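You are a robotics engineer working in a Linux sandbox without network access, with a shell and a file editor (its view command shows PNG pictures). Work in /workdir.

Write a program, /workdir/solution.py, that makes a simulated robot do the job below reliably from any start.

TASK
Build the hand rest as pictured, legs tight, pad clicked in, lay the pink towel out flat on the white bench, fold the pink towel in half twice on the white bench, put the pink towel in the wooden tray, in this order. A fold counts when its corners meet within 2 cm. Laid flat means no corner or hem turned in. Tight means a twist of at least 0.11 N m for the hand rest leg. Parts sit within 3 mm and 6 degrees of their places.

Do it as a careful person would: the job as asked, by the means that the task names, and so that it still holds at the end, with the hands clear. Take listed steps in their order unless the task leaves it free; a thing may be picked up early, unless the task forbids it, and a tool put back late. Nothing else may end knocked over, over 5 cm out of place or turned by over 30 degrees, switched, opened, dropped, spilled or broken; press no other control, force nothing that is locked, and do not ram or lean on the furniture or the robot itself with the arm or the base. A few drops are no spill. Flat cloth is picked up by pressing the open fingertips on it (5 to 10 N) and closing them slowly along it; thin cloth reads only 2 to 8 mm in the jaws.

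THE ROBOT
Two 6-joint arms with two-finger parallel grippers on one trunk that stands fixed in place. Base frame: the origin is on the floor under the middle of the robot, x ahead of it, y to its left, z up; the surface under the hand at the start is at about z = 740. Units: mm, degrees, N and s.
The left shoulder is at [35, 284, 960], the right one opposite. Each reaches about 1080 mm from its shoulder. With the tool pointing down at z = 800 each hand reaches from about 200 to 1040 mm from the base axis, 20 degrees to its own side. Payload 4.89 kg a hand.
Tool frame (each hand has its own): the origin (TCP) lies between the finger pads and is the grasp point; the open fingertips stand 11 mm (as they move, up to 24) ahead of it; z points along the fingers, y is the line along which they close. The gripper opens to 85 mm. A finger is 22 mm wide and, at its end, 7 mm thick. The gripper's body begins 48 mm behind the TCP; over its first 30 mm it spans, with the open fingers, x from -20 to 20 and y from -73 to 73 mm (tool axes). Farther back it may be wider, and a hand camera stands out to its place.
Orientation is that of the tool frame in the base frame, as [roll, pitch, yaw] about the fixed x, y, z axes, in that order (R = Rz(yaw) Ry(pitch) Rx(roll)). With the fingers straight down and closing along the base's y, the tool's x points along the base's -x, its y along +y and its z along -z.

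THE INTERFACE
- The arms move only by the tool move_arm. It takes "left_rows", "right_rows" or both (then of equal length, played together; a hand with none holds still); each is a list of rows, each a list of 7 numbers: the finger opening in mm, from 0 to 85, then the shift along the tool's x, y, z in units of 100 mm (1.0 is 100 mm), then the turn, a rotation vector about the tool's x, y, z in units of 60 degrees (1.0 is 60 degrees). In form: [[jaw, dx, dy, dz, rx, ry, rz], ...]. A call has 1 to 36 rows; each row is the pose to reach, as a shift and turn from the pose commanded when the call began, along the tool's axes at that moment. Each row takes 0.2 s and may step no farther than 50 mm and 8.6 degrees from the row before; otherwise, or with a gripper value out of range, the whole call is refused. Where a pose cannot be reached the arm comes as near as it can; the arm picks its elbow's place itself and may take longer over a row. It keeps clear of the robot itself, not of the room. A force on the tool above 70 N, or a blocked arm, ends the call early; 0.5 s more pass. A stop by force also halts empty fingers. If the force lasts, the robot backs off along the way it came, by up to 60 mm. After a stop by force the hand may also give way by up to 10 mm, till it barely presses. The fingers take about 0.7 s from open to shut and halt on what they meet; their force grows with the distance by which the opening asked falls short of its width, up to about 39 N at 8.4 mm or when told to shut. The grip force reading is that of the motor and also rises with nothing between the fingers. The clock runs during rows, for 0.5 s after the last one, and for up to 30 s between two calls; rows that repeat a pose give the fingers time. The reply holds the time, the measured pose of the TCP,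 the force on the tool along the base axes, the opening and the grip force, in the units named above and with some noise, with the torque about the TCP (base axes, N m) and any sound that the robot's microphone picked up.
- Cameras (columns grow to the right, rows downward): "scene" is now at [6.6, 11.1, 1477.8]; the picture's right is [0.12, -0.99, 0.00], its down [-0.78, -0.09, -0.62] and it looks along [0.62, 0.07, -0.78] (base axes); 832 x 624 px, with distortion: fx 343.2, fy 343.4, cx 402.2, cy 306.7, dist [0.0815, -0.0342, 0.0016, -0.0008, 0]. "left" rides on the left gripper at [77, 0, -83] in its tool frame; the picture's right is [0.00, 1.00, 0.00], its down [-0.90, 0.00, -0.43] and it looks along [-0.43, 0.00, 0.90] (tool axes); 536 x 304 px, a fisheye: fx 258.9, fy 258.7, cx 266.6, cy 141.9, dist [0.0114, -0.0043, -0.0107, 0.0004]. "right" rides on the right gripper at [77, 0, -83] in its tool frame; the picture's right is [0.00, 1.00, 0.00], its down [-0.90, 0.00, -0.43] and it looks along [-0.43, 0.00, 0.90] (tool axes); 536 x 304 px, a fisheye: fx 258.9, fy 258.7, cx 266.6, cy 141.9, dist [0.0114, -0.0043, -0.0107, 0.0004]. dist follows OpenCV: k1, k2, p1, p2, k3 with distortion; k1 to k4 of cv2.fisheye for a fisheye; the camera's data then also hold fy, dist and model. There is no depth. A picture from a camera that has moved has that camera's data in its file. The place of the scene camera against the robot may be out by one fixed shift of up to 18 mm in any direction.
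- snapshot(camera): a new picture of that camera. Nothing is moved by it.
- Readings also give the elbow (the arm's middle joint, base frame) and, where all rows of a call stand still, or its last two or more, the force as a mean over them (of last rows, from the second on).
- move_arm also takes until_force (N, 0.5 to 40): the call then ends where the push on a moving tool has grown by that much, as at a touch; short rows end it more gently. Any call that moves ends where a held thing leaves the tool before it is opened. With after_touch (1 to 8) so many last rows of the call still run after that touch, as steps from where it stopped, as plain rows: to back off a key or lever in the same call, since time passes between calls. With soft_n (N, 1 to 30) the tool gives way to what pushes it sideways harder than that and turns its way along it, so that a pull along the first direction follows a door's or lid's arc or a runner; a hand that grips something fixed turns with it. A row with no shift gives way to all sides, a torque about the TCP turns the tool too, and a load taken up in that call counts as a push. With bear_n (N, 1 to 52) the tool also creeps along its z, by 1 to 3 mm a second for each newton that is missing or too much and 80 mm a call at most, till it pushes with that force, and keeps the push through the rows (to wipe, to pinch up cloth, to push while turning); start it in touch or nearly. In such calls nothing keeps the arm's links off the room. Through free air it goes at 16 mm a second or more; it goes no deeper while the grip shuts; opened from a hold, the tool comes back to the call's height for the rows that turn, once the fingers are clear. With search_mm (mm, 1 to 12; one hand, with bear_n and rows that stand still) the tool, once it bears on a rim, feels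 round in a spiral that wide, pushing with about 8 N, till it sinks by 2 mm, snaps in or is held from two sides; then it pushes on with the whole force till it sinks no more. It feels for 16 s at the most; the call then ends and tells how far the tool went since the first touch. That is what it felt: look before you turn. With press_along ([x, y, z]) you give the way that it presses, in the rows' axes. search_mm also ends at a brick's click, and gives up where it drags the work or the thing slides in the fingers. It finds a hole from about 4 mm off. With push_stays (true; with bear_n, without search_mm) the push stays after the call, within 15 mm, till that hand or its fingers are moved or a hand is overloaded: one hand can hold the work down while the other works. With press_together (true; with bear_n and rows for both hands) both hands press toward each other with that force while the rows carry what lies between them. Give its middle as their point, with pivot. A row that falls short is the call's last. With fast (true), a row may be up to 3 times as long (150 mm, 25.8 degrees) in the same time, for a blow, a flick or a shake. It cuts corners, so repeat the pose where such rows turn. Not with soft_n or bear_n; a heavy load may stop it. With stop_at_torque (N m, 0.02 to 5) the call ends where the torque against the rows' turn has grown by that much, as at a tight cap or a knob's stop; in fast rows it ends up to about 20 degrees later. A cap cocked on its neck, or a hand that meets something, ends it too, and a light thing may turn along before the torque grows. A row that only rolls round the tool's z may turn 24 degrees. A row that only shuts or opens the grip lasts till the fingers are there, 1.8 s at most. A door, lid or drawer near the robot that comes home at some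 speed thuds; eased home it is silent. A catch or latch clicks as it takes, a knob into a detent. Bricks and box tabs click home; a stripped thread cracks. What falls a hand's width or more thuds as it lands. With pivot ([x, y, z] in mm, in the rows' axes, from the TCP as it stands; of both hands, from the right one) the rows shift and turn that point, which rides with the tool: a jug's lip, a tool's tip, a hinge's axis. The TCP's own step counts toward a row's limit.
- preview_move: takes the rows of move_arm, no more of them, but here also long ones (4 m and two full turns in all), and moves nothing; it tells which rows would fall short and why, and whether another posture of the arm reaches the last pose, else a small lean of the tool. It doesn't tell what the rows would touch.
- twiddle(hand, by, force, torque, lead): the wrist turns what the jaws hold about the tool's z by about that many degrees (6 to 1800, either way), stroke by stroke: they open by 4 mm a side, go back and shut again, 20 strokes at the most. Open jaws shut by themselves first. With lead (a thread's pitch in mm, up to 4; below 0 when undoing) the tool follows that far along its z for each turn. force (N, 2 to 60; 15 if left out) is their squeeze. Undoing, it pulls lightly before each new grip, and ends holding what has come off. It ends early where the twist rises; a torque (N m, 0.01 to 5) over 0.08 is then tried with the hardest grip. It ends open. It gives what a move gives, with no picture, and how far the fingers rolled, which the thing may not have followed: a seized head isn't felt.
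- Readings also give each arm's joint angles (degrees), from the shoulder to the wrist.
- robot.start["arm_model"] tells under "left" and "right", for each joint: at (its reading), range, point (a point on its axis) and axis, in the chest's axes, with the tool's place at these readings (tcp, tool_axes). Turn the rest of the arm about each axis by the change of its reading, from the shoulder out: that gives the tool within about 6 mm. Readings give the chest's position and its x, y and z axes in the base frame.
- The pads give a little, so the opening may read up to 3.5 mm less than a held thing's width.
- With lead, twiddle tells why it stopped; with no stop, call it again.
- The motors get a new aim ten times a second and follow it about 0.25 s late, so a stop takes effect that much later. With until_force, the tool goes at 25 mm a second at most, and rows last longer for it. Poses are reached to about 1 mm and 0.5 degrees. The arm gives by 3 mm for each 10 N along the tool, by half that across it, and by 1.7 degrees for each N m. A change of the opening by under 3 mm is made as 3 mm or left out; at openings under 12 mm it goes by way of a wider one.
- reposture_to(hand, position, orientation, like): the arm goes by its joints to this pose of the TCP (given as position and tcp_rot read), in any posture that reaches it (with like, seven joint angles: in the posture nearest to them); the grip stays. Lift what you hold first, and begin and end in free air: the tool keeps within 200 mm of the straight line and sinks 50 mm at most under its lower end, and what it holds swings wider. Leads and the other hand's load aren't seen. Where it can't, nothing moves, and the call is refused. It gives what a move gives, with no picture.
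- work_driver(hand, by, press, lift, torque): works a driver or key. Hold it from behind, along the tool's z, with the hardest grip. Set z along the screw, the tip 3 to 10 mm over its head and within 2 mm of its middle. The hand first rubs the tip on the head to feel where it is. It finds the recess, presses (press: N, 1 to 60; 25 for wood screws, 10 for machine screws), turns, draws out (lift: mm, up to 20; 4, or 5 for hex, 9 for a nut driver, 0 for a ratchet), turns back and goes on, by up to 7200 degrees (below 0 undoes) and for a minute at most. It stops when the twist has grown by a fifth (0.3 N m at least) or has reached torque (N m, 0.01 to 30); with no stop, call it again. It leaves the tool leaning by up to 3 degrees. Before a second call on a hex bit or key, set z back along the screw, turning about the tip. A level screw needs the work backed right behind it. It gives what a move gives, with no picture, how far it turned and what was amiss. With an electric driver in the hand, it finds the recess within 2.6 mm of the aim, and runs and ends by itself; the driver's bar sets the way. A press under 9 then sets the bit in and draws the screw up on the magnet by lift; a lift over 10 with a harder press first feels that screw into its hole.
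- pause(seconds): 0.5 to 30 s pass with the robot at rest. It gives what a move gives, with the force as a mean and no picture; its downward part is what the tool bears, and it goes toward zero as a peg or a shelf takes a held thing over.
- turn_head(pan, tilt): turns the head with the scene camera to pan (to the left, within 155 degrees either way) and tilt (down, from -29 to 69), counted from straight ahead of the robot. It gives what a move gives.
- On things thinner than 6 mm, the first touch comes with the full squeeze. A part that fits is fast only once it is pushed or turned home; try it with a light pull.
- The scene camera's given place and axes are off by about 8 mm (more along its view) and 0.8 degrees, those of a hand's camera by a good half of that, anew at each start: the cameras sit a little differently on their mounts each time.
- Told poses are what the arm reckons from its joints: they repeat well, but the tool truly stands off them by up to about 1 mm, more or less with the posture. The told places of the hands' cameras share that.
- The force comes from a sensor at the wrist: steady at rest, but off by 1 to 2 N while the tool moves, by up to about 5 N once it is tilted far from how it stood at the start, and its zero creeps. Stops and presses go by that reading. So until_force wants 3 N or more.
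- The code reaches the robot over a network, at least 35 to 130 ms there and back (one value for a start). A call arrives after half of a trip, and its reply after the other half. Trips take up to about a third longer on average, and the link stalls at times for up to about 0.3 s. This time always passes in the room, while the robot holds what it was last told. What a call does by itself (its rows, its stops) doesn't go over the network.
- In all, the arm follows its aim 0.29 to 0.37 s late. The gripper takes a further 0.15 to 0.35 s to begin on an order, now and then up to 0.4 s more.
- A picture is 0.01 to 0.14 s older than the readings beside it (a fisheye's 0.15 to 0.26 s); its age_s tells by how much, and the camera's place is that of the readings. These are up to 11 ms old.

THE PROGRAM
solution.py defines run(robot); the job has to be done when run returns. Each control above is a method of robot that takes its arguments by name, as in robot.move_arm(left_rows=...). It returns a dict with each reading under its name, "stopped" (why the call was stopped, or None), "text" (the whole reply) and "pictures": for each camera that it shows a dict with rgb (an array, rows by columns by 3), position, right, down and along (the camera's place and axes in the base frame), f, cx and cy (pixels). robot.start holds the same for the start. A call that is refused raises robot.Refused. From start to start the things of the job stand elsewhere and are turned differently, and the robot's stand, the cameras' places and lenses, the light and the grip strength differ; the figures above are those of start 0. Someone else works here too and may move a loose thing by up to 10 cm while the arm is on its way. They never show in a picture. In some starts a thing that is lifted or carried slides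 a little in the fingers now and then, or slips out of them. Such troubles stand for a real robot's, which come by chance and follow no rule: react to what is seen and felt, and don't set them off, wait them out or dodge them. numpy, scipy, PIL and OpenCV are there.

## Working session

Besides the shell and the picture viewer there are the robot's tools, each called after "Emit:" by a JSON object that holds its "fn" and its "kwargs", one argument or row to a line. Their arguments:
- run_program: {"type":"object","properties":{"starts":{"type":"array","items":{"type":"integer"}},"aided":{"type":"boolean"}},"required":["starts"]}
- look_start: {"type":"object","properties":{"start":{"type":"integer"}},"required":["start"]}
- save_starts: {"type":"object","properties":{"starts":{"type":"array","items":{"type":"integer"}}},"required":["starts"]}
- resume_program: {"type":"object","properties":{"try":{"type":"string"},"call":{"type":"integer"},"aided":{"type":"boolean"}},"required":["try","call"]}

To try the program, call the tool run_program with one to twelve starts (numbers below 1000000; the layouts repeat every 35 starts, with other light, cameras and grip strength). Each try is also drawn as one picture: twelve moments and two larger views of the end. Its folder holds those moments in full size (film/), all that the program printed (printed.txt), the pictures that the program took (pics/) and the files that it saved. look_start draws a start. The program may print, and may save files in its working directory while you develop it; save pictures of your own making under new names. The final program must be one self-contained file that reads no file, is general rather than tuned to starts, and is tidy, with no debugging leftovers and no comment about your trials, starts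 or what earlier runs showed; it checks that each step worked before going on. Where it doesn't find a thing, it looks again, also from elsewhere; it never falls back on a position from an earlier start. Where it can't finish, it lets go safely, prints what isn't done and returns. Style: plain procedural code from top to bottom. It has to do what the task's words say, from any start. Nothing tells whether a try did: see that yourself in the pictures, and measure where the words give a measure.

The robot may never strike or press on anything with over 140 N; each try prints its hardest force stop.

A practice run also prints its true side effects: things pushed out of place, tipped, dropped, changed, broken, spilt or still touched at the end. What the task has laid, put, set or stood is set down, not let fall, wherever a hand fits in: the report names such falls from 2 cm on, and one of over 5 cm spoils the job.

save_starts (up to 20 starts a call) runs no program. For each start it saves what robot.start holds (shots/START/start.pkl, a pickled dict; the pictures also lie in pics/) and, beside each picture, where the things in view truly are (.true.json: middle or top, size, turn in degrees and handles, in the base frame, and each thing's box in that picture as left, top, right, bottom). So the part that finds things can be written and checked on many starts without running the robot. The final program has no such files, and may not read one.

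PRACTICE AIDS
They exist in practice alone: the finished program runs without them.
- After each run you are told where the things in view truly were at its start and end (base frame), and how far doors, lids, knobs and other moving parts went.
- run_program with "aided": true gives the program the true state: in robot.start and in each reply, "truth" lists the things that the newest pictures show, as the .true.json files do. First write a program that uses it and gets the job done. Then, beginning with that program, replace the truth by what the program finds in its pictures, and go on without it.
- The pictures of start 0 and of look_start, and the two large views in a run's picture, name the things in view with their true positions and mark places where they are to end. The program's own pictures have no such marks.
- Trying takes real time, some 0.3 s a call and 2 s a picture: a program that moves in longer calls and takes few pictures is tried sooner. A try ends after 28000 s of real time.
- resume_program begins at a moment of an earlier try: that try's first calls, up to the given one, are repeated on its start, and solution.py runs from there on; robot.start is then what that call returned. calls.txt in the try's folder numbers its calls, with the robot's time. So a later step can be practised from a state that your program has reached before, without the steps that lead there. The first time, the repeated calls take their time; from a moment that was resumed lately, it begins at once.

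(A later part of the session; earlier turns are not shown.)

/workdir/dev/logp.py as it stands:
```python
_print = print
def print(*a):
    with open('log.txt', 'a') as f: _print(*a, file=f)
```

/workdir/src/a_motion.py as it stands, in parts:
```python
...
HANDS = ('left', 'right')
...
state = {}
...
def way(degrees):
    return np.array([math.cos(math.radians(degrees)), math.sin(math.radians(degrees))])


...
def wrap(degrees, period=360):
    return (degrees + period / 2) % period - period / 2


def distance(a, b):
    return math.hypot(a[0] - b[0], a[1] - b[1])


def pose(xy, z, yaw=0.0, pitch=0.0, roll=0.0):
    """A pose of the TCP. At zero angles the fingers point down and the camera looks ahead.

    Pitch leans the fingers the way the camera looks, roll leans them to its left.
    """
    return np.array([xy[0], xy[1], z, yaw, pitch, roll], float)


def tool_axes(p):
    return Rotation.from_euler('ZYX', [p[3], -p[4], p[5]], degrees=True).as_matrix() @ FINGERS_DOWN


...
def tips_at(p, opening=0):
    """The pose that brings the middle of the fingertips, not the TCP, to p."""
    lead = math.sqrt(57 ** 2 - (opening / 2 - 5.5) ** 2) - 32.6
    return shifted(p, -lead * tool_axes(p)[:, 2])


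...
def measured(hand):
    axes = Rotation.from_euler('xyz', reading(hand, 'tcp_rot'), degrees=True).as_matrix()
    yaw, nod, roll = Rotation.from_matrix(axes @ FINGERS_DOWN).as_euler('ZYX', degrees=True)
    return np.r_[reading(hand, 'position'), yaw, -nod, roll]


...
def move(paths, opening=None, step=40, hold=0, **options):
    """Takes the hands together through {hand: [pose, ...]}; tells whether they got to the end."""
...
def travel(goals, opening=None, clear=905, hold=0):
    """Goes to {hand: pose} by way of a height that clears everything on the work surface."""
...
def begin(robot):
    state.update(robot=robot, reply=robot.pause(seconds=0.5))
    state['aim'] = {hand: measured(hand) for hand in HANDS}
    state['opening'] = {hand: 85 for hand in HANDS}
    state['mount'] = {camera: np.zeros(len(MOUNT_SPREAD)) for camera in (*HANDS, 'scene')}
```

View /workdir/w/a.png

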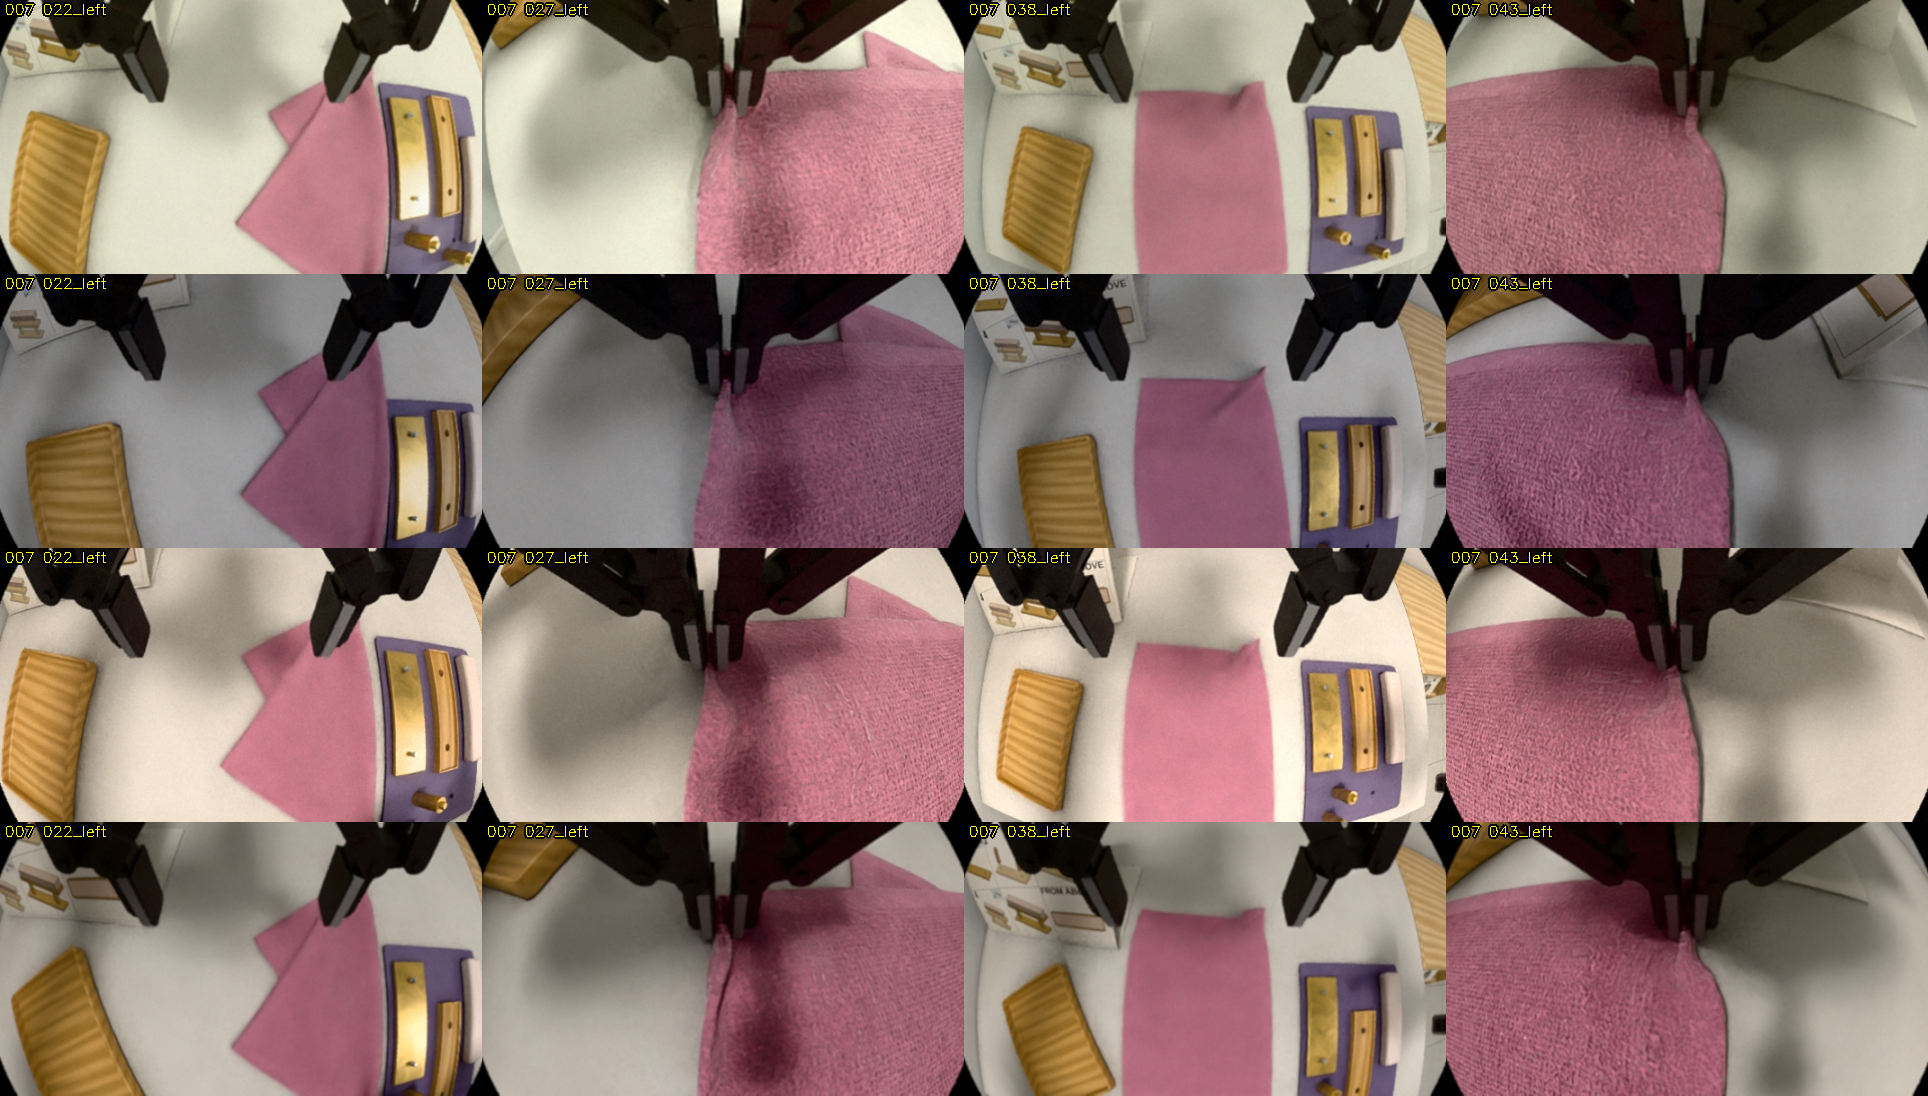

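```bash
cd /workdir/src; cat > ../dev/d2.py <<'E'
def run(robot):
    begin(robot)
    def pair(m, az, span, yl, yr, lean):
        return {'left': tips_at(pose(m+way(az)*span/2, 880, yl, lean*(-1 if abs(wrap(yl-az)) < 90 else 1))), 'right': tips_at(pose(m-way(az)*span/2, 880, yr, lean*(1 if abs(wrap(yr-az)) < 90 else -1)))}
    m = np.array([480., 60])
    for az, yl, yr, lean in ((90, 90, -90, 0), (90, 90, -90, 15), (135, 120, -45, 0), (155, 120, -25, 0), (155, 120, -25, 15), (45, 45, -115, 0), (45, 45, -115, 15), (45, 45, 45, 0), (45, 45, 45, 15), (90, 90, 90, 0), (90, 90, 90, 15), (0, 0, 0, 0), (0, 0, 0, 15), (-25, -25, -25, 0), (-25, -25, -25, 15)):
        ok = move({h: [p] for h, p in pair(m, az, 330, yl, yr, lean).items()})
        move({h: [p] for h, p in pair(m, az, 90, yl, yr, lean).items()}, step=5, until_force=6)
        r = state['reply']
        tips = [measured(h)[:3]+tool_axes(measured(h))[:, 2]*24 for h in HANDS]
        print(az, yl, yr, lean, ok, round(distance(*tips)), r['stopped'], r['text'].split('\n')[-1][:150] if az == 90 and lean == 0 else '', r['left_joint angles'][6], r['right_joint angles'][6])
        move({h: [p] for h, p in pair(m, az, 330, yl, yr, lean).items()})
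    travel({'right': pose([400, -450], 1000)})
    for x, y, yaw, roll in ((380, 60, -90, 30), (380, 60, 90, -30), (400, 310, -90, 22), (400, 400, -90, 22), (400, 520, -90, 22), (400, 400, 90, -22)):
        ok = travel({'left': tips_at(pose([x+80, y], 815, yaw, 0, roll))}, 0)
        move({'left': [tips_at(pose([250, y], 815, yaw, 0, roll))]}, step=8, until_force=6)
        r = state['reply']
        print(y, yaw, roll, ok, (measured('left')[:3]+tool_axes(measured('left'))[:, 2]*24).round(), r['stopped'], r['text'].split('\n')[-1][:100], r['left_joint angles'])
E
cat a_motion.py ../dev/logp.py ../dev/d2.py > ../solution.py
```

```text
(no output)
```

Emit:
{"fn": "run_program", "kwargs": {
  "starts": [6],
  "aided": true
}}

```text
start 6: the program ran to its end; ended at 192 s after 59 calls; force stops 0; side effects: none; picture: runs/012_start6/film.png
truly, at the start (base frame, mm): hand rest deck middle [445.0, -297.0, 754.0], turned 0.0 degrees; hand rest leg middle [232.0, -243.0, 780.0], turned 58.0 degrees; hand rest leg middle [305.0, -206.0, 780.0], turned 95.0 degrees; wrist pad middle [445.0, -385.0, 762.0], turned 0.0 degrees; pink towel middle [386.0, 30.0, 765.0], its own corners [[301.0, 115.0, 743.0], [424.0, 39.0, 742.0], [307.0, -58.0, 745.0], [421.0, 144.0, 745.0]], 24% lying open; white bench top [595.0, 40.0, 740.0], turned 90.0 degrees; wooden tray top [382.0, 307.0, 746.0], turned -79.0 degrees; purple work board middle [400.0, -295.0, 747.0], turned -90.0 degrees; hand rest base middle [445.0, -203.0, 756.0], turned 0.0 degrees; leaflet middle [805.0, 363.0, 873.0], turned -84.0 degrees; wooden tray middle [382.0, 307.0, 754.0], turned -79.0 degrees
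truly, at the end (base frame, mm): hand rest deck middle [445.0, -297.0, 754.0], turned 0.0 degrees; hand rest leg middle [232.0, -243.0, 780.0], turned 58.0 degrees; hand rest leg middle [305.0, -206.0, 780.0], turned 95.0 degrees; wrist pad middle [445.0, -385.0, 762.0], turned 0.0 degrees; pink towel middle [386.0, 30.0, 765.0], its own corners [[301.0, 115.0, 743.0], [424.0, 39.0, 742.0], [307.0, -58.0, 745.0], [421.0, 144.0, 745.0]], 24% lying open; white bench top [595.0, 40.0, 740.0], turned 90.0 degrees; wooden tray top [382.0, 307.0, 746.0], turned -79.0 degrees; wooden tray middle [382.0, 307.0, 754.0], turned -79.0 degrees; purple work board middle [400.0, -295.0, 747.0], turned -90.0 degrees; hand rest base middle [445.0, -203.0, 756.0], turned 0.0 degrees; leaflet middle [805.0, 363.0, 873.0], turned -84.0 degrees
```

```bash
cd /workdir; cut -c1-260 runs/012*/log.txt
```

```text
90 90 -90 0 True 192 stopped in row 17 (left hand): the force on the tool changed by as much as was asked (hand on the other arm); the commanded pose now lies on the row's line, as far along as the tool got stopped in row 17 (left hand): the force on the tool 
90 90 -90 15 True 121 stopped in row 24 (left hand): the force on the tool changed by as much as was asked (hand on the other arm); the commanded pose now lies on the row's line, as far along as the tool got  103.1 116.8
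135 120 -45 0 True 180 stopped in row 17 (left hand): the force on the tool changed by as much as was asked; the commanded pose now lies on the row's line, as far along as the tool got  142.8 73.7
155 120 -25 0 True 132 stopped in row 22 (left hand): the force on the tool changed by as much as was asked (hand on the other arm); the commanded pose now lies on the row's line, as far along as the tool got  146.8 56.3
155 120 -25 15 True 99 stopped in row 25 (left hand): the force on the tool changed by as much as was asked (hand on the other arm); the commanded pose now lies on the row's line, as far along as the tool got  142.8 52.0
45 45 -115 0 True 132 stopped in row 22 (left hand): the force on the tool changed by as much as was asked (hand on the other arm); the commanded pose now lies on the row's line, as far along as the tool got  65.3 150.8
45 45 -115 15 True 120 stopped in row 24 (left hand): the force on the tool changed by as much as was asked (hand on the other arm); the commanded pose now lies on the row's line, as far along as the tool got  58.0 147.7
45 45 45 0 True 150 stopped in row 21 (left hand): the force on the tool changed by as much as was asked (hand on the other arm); the commanded pose now lies on the row's line, as far along as the tool got  64.1 -9.2
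45 45 45 15 True 91 None  60.1 -9.8
90 90 90 0 True 150 stopped in row 21 (left hand): the force on the tool changed by as much as was asked (hand on the other arm); the commanded pose now lies on the row's line, as far along as the tool got stopped in row 21 (left hand): the force on the tool c
90 90 90 15 True 91 None  105.1 -61.8
0 0 0 0 True 192 stopped in row 17 (left hand): the arm was blocked (arm near the other arm); the commanded pose is now the measured one  22.8 42.6
0 0 0 15 True 91 None  21.3 42.9
-25 -25 -25 0 True 200 None  1.3 69.8
-25 -25 -25 15 False 89 None  1.2 70.7
60 -90 30 True [250.  60. 815.] None stops so far: 2 [59.6, 11.7, 0.0, 144.6, 172.6, 115.7, -33.9]
60 90 -30 True [250.  60. 815.] None stops so far: 2 [59.5, 11.6, 0.0, 144.6, 172.6, 115.6, 145.8]
310 -90 22 True [400. 310. 815.] None stops so far: 2 [-5.9, -2.6, 0.0, 159.4, 178.8, 87.7, -95.5]
400 -90 22 True [423. 400. 815.] None stops so far: 2 [-26.2, -4.1, 0.0, 159.5, 175.3, 80.4, -114.5]
520 -90 22 True [401. 520. 815.] None stops so far: 2 [-53.3, -8.9, 0.0, 159.4, 164.2, 72.7, -141.3]
400 90 -22 True [423. 399. 816.] None stops so far: 2 [-26.3, -4.2, 0.0, 159.5, 175.2, 80.2, 65.4]
```

```bash
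cd /workdir; ls; ls src dev runs | head -150; cat src/a_motion.py
```

```text
dev
pics
runs
shots
solution.py
src
start0
w
dev:
d1.py
d2.py
e1.py
e2.py
e3.py
e4.py
e5.py
e6.py
lib0.py
lib1.py
logp.py
mont.py
off.py
pick.py
tl.py
vis0.py
which.py

runs:
003_start0
004_start0
005_start1
005_start2
005_start3
006_start13
006_start3
006_start4
006_start5
006_start6
006_start8
007_start11
007_start13
007_start15
007_start19
007_start20
007_start24
007_start25
007_start3
007_start4
007_start5
007_start6
007_start8
008_start20
009_start20
010_start20
011_start35
011_start37
011_start42
011_start45
011_start46
011_start53
011_start54
011_start56
011_start62
011_start67
012_start6

src:
a_motion.py
b_vision.py
import math

import cv2
import numpy as np
from scipy.optimize import least_squares
from scipy.spatial.transform import Rotation

HANDS = ('left', 'right')
BENCH_Z = 740.0
BOARD_Z = 746.0
BOARD = (340, 270)
BASE = (190, 66)
DECK = (210, 58)
PAD = (202, 50)
TRAY = (270, 200)
CAMERA_IN_TOOL = np.array([77.0, 0.0, -83.0])
MOUNT_SPREAD = np.array([2.5, 2.5, 4, 0.25, 0.25, 0.25, 0.1, 0.1, 0.2])
FINGERS_DOWN = np.diag([-1.0, 1.0, -1.0])

state = {}


# ---------------------------------------------------------------- geometry

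def unit(v):
    return np.asarray(v, float) / np.linalg.norm(v)


def way(degrees):
    return np.array([math.cos(math.radians(degrees)), math.sin(math.radians(degrees))])


def bearing(v):
    return math.degrees(math.atan2(v[1], v[0]))


def wrap(degrees, period=360):
    return (degrees + period / 2) % period - period / 2


def distance(a, b):
    return math.hypot(a[0] - b[0], a[1] - b[1])


def pose(xy, z, yaw=0.0, pitch=0.0, roll=0.0):
    """A pose of the TCP. At zero angles the fingers point down and the camera looks ahead.

    Pitch leans the fingers the way the camera looks, roll leans them to its left.
    """
    return np.array([xy[0], xy[1], z, yaw, pitch, roll], float)


def tool_axes(p):
    return Rotation.from_euler('ZYX', [p[3], -p[4], p[5]], degrees=True).as_matrix() @ FINGERS_DOWN


def shifted(p, by):
    return p + np.r_[by, np.zeros(6 - len(by))]


def tips_at(p, opening=0):
    """The pose that brings the middle of the fingertips, not the TCP, to p."""
    lead = math.sqrt(57 ** 2 - (opening / 2 - 5.5) ** 2) - 32.6
    return shifted(p, -lead * tool_axes(p)[:, 2])


# ---------------------------------------------------------------- motion

def reading(hand, name):
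    return np.array(state['reply'][f'{hand}_{name}'], float)


def measured(hand):
    axes = Rotation.from_euler('xyz', reading(hand, 'tcp_rot'), degrees=True).as_matrix()
    yaw, nod, roll = Rotation.from_matrix(axes @ FINGERS_DOWN).as_euler('ZYX', degrees=True)
    return np.r_[reading(hand, 'position'), yaw, -nod, roll]


def aim(hand):
    return state['aim'][hand].copy()


def take_reply(reply, goals):
    """Keeps track of the commanded poses, which rows count from. A loaded arm lags behind its own."""
    state['reply'] = reply
    for hand, goal in goals.items():
        now, force = measured(hand), reading(hand, 'wrist_force')
        if np.linalg.norm(force) > 4:
            along = tool_axes(now)[:, 2]
            now = shifted(now, -0.15 * (force + along * (force @ along)))
        miss = now - goal
        miss[3] = wrap(miss[3])
        arrived = np.linalg.norm(miss[:3]) < 1.5 and np.linalg.norm(miss[3:]) < 1
        state['aim'][hand] = goal + miss * (0.25 if arrived else 1)
    return reply


def play(tracks, **options):
    """Runs {hand: [(pose, opening), ...]} row by row; it ends early if a call is stopped."""
    for first in range(0, len(next(iter(tracks.values()))), 36):
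        rows, goals = {}, {}
        for hand, track in tracks.items():
            start, part = aim(hand), track[first:first + 36]
            if np.linalg.norm(part[0][0][:3] - start[:3]) > 49 or np.linalg.norm(part[0][0][3:] - start[3:]) > 8.5:
                return state['reply']
            back = tool_axes(start).T
            rows[f'{hand}_rows'] = [
                np.r_[opening, back @ (p - start)[:3] / 100,
                      Rotation.from_matrix(back @ tool_axes(p)).as_rotvec(degrees=True) / 60].tolist()
                for p, opening in part]
            goals[hand], state['opening'][hand] = part[-1]
        if take_reply(state['robot'].move_arm(**rows, **options), goals)['stopped']:
            break
    return state['reply']


def move(paths, opening=None, step=40, hold=0, **options):
    """Takes the hands together through {hand: [pose, ...]}; tells whether they got to the end."""
    tracks = {hand: [] for hand in paths}
    last = {hand: aim(hand) for hand in paths}
    for goals in zip(*paths.values()):
        legs = {hand: goal - last[hand] for hand, goal in zip(paths, goals)}
        count = 1 + int(max(max(np.linalg.norm(leg[:3]) / step, np.linalg.norm(leg[3:]) / 7) for leg in legs.values()))
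        for hand, leg in legs.items():
            jaw = state['opening'][hand] if opening is None else opening
            tracks[hand] += [(last[hand] + leg * (i + 1) / count, jaw) for i in range(count)]
            last[hand] = last[hand] + leg
    reply = play({hand: track + track[-1:] * hold for hand, track in tracks.items()}, **options)
    return not reply['stopped'] and all(np.linalg.norm((aim(hand) - last[hand])[:3]) < 6 for hand in paths)


def fingers(hands, openings, **options):
    return play({hand: [(aim(hand), opening) for opening in openings] for hand in hands}, **options)


def travel(goals, opening=None, clear=905, hold=0):
    """Goes to {hand: pose} by way of a height that clears everything on the work surface."""
    paths = {}
    for hand, goal in goals.items():
        up, over = aim(hand), goal.copy()
        up[2], over[2] = max(up[2], clear), max(over[2], clear)
        paths[hand] = [up, over, goal]
    return move(paths, opening, hold=hold)


def begin(robot):
    state.update(robot=robot, reply=robot.pause(seconds=0.5))
    state['aim'] = {hand: measured(hand) for hand in HANDS}
    state['opening'] = {hand: 85 for hand in HANDS}
    state['mount'] = {camera: np.zeros(len(MOUNT_SPREAD)) for camera in (*HANDS, 'scene')}
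```

```bash
cd /workdir; cat src/b_vision.py; cat dev/off.py; cat dev/logp.py; cat dev/mont.py
```

```text
# ---------------------------------------------------------------- pictures

def develop(camera, raw):
    """A picture with its colours scaled so that the bench is white, and the open fingers blanked out."""
    rgb = raw['rgb'].astype(np.float32)
    pixels = rgb[::4, ::4].reshape(-1, 3)
    pale = pixels[np.argsort(pixels.min(1))[-len(pixels) // 4:]]
    rgb /= np.median(pale, axis=0)
    if camera in HANDS:
        v, u = np.mgrid[:rgb.shape[0], :rgb.shape[1]]
        aside, below = abs(u - raw['cx']), v - raw['cy']
        rgb[(aside > 66) & (below > 22 + 0.5 * np.maximum(aside - 120, 0)) | (below > 130)] = np.nan
    return dict(raw, camera=camera, rgb=rgb, position=np.array(raw['position'], float),
                axes=np.array([raw['right'], raw['down'], raw['along']], float))


def photo(camera):
    return develop(camera, state['robot'].snapshot(camera=camera)['pictures'][camera])


def look(hand, at, height, yaw=0.0, slant=0.0):
    """A picture of a place on the bench from that height, clear of the fingers."""
    eye = pose(at[:2] - way(yaw) * height * math.tan(math.radians(slant)), BOARD_Z + height, yaw, slant - 12)
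    travel({hand: shifted(eye, -tool_axes(eye) @ CAMERA_IN_TOOL)}, 85, hold=2)
    return photo(hand)


def project(picture, points, mount=None):
    mount = state['mount'][picture['camera']] if mount is None else mount
    twist, sag = Rotation.from_rotvec([mount[3:6], [*mount[6:8], 0]], degrees=True).as_matrix()
    q = ((points - picture['position']) @ (sag @ picture['axes'].T) - mount[:3]) @ twist
    k = picture['dist']
    off_axis = np.hypot(q[..., 0], q[..., 1]) + 1e-9
    angle = np.arctan2(off_axis, q[..., 2])
    if picture['model'] == 'fisheye':
        scale = angle * np.polyval([k[3], k[2], k[1], k[0], 1], np.minimum(angle, 1.3) ** 2) / off_axis
        x, y = q[..., 0] * scale, q[..., 1] * scale
    else:
        r = np.tan(np.minimum(angle, 1.03))
        x, y = q[..., 0] * r / off_axis, q[..., 1] * r / off_axis
        scale = np.polyval([k[4], k[1], k[0], 1], r ** 2) + 2 * (k[2] * y + k[3] * x)
        x, y = x * scale + k[3] * r ** 2, y * scale + k[2] * r ** 2
    return np.stack([picture['f'] * x + picture['cx'], picture['fy'] * y + picture['cy']], -1)


def colours_at(picture, pixels):
    return cv2.remap(picture['rgb'], pixels.astype(np.float32), None, cv2.INTER_LINEAR, borderValue=(np.nan,) * 3)


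def grid(middle, half, cell):
    x, y = (np.arange(m - h, m + h, cell) for m, h in zip(middle, half))
    return np.stack(np.meshgrid(x, y, indexing='ij'), -1)


def top_view(picture, places, z):
    """The colours that a picture shows at a grid of places at height z; NaN where it shows nothing."""
    return colours_at(picture, project(picture, np.dstack([places, np.full(places.shape[:2], z)])))


def tints(rgb):
    return np.log((rgb[..., 0] + 0.03) / (rgb[..., 1] + 0.03)), np.log((rgb[..., 2] + 0.03) / (rgb[..., 1] + 0.03))


def is_pink(rgb):
    red, blue = tints(rgb)
    return (red > 0.15) & (blue > 0.15 * red) & (blue < 0.8 * red) & (rgb[..., 0] > 0.15)


def is_purple(rgb):
    red, blue = tints(rgb)
    return (blue > 0.12) & (blue > red) & (rgb[..., 2] > 0.15)


def is_yellow(rgb):
    red, blue = tints(rgb)
    return (red - blue > 0.25) & (blue < -0.1) & (rgb[..., 0] > 0.15)


def is_pad(rgb):
    red, blue = tints(cv2.blur(rgb, (3, 3)))
    return (red > 0.028) & (red < 0.15) & (red - blue > 0.02) & (blue > -0.14) & (rgb[..., 1] > 0.4)


def darkness(rgb):
    return -rgb[..., 1]


def yellowness(rgb):
    return rgb[..., 0] - rgb[..., 2]


def blush(rgb):
    return 5 * (rgb[..., 0] - 0.7 * rgb[..., 1] - 0.3 * rgb[..., 2])


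def largest_patch(mask):
    count, labels, stats, _ = cv2.connectedComponentsWithStats(mask.astype(np.uint8))
    return labels == 1 + np.argmax(stats[1:, cv2.CC_STAT_AREA]) if count > 1 else mask.astype(bool)


# ---------------------------------------------------------------- rigid things

def block(size, low, high, rounding=0.0):
    """Points on the rims of an upright block with rounded corners."""
    rim = [np.sign(way(a)) * (np.array(size) / 2 - rounding) + rounding * way(a) for a in np.arange(7.5, 360, 15)]
    return np.unique([[*point, z] for point in rim for z in (low, high)], axis=0)


def placed(points, place):
    """Points of a thing in the base frame; a place is [x, y, yaw]."""
    return points @ Rotation.from_euler('z', place[2], degrees=True).as_matrix().T + [place[0], place[1], 0]


def outline(picture, shape, place, shade, reach):
    """Looks for a convex shape's outline within reach (pixels) of where it is expected.

    Gives points of the shape, the pixels where its shade falls off, the outward directions there,
    and the share of the outline that was found.
    """
    corners = project(picture, placed(shape, place))
    hull = cv2.convexHull(corners.astype(np.float32), returnPoints=False).ravel()
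    points = np.vstack([np.linspace(shape[i], shape[j], 1 + int(distance(corners[i], corners[j]) / 1.5), endpoint=False)
                        for i, j in zip(hull, np.roll(hull, -1))])
    pixels = project(picture, placed(points, place))
    tangent = np.roll(pixels, -1, 0) - np.roll(pixels, 1, 0)
    normals = tangent[:, ::-1] * [1, -1] / (np.linalg.norm(tangent, axis=1)[:, None] + 1e-9)
    steps = np.arange(-reach - 3, reach + 3.1, 0.25)
    profiles = shade(colours_at(picture, pixels[:, None] + steps[:, None] * normals[:, None]))
    seen = np.isfinite(profiles).all(1)
    fall = -np.gradient(cv2.GaussianBlur(np.nan_to_num(profiles) * seen[:, None], (0, 0), 4, sigmaY=1.2), 0.25, axis=1)
    best = 12 + np.argmax(fall[:, 12:-12], axis=1)
    good = seen & (fall[np.arange(len(best)), best] > 0.02) & (abs(steps[best]) < reach - 0.3)
    return points[good], (pixels + steps[best][:, None] * normals)[good], normals[good], good.mean()


def misses(picture, found, place, mount=None):
    points, pixels, normals, _ = found
    return ((project(picture, placed(points, place), mount) - pixels) * normals).sum(1)


def fit(pictures, shape, place, shade, reaches=(8, 4, 2.5)):
    """Refines a thing's place by its outline; also gives the share of the outline that agrees."""
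    guess = place = np.array(place, float)
    for reach in reaches:
        found = [outline(picture, shape, place, shade, reach) for picture in pictures]

        def errors(v):
            return np.concatenate([misses(p, f, v[:3]) - v[3] for p, f in zip(pictures, found)]
                                  + [(v[:3] - guess) / 30, v[3:]])

        result = least_squares(errors, np.r_[place, 0], loss='cauchy', f_scale=reach / 5)
        place = result.x[:3]
    close = abs(result.fun[:-4]) < 1.3
    return place, close.sum() / max(len(close), 1) * np.mean([f[3] for f in found])


def match_block(mask, places, size):
    """The place where a rectangle best covers the mask with none of it round about, and its score."""
    cell = places[1, 0, 0] - places[0, 0, 0]
    half = (math.hypot(*size) // (2 * cell) + 7) * cell
    offsets = grid((0, 0), (half, half), cell)[1:, 1:]
    best = (-1, None)
    for yaw in range(-90, 90, 3):
        outside = outside_block(offsets, np.array([0, 0, yaw]), size)
        body, rim = outside < 0, (outside > 1) & (outside < 10)
        score = cv2.filter2D(mask.astype(np.float32), -1, body / body.sum() - 0.5 * rim / rim.sum(),
                             borderType=cv2.BORDER_CONSTANT)
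        if score.max() > best[0]:
            best = (score.max(), np.r_[places.reshape(-1, 2)[score.argmax()], yaw])
    return best[::-1]


def outside_block(points, place, size):
    """How far points lie outside a rectangle (below 0: inside)."""
    offsets = np.asarray(points)[..., :2] - place[:2]
    return np.maximum(abs(offsets @ way(place[2])) - size[0] / 2, abs(offsets @ way(place[2] + 90)) - size[1] / 2)


def spot_board(picture):
    places = grid((560, -150), (450, 600), 5)
    rgb = top_view(picture, places, BOARD_Z)
    place, score = match_block(is_purple(rgb) + 0.6 * is_yellow(rgb), places, BOARD)
    return place if score > 0.45 else None


def calibrate(pictures, board):
    """Works out how a camera really sits on its mount, and the board's place, from the board's outline."""
    shape = block(BOARD, BENCH_Z + 1, BOARD_Z - 1, 12)
    apparent = [fit([picture], shape, board, darkness, (16, 8, 4))[0] for picture in pictures]
    values = np.r_[board, np.zeros(len(MOUNT_SPREAD))]
    for reach in (7, 4, 2.5):
        found = [outline(picture, shape, place, darkness, reach) for picture, place in zip(pictures, apparent)]

        def errors(v):
            edges = np.concatenate([misses(p, f, v[:3], v[3:]) - v[-1] for p, f in zip(pictures, found)])
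            return np.r_[np.arctan(edges * 4 / reach), v[3:] / MOUNT_SPREAD]

        result = least_squares(errors, values)
        values = result.x
        state['mount'][pictures[0]['camera']] = values[3:]
        apparent = [values[:3]] * len(pictures)
    return values[:3], np.mean(abs(result.fun) < 0.8)
import glob, json, re, sys, time
for f in sorted(glob.glob('/workdir/src/[a-y]_*.py')): exec(compile(open(f).read(), f, 'exec'))
np.set_printoptions(precision=2, suppress=True, linewidth=200)
def reset(): state['mount'] = {c: np.zeros(9) for c in (*HANDS, 'scene')}
reset()
def loadpic(f):
    d = json.load(open(f[:-4]+'.json')); d['rgb'] = cv2.imread(f)[..., ::-1].copy()
    return dict(develop(f[:-4].split('_')[-1], d), file=f)
def pics(run, cam): return [loadpic(f) for f in sorted(glob.glob(f'{run}/pics/*_{cam}.png'), key=lambda f: int(f.split('/')[-1].split('_')[0]))]
def runs(g): return sorted(glob.glob('/workdir/runs/'+g+'*'), key=lambda s: [int(x) for x in re.findall(r'\d+', s)])
def img(rgb): return np.uint8(np.clip(np.nan_to_num(rgb)[..., ::-1]*210, 0, 255)).copy()
def sheet(ims, cols, out='/workdir/w/a.png'):
    H = max(i.shape[0] for i in ims); W = max(i.shape[1] for i in ims)
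    M = np.zeros((-(-len(ims)//cols)*H, cols*W, 3), np.uint8)
    for k, i in enumerate(ims): M[k//cols*H:k//cols*H+i.shape[0], k % cols*W:k % cols*W+i.shape[1]] = i
    cv2.imwrite(out, M)
_print = print
def print(*a):
    with open('log.txt', 'a') as f: _print(*a, file=f)
#!/usr/bin/env python3
# mont.py out cols scale [-r] files...
import sys, cv2, numpy as np, os
out, cols, sc = sys.argv[1], int(sys.argv[2]), float(sys.argv[3])
fs = sys.argv[4:]
rot = False
if fs[0] == '-r': rot = True; fs = fs[1:]
ims = []
for f in fs:
    im = cv2.imread(f)
    if rot: im = cv2.rotate(im, cv2.ROTATE_180)
    im = cv2.resize(im, None, fx=sc, fy=sc, interpolation=cv2.INTER_CUBIC if sc > 1 else cv2.INTER_AREA)
    parts = f.split('/')
    lab = (parts[1][:3] + ' ' if parts[0] == 'runs' else '') + os.path.basename(f)[:-4]
    cv2.putText(im, lab, (4, 14), 0, 0.5, (0, 0, 0), 3); cv2.putText(im, lab, (4, 14), 0, 0.5, (0, 255, 255), 1)
    ims.append(im)
H = max(i.shape[0] for i in ims); W = max(i.shape[1] for i in ims)
rows = (len(ims) + cols - 1)//cols
M = np.zeros((rows*H, cols*W, 3), np.uint8)
for k, i in enumerate(ims):
    M[k//cols*H:k//cols*H+i.shape[0], k % cols*W:k % cols*W+i.shape[1]] = i
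cv2.imwrite(out, M)
```

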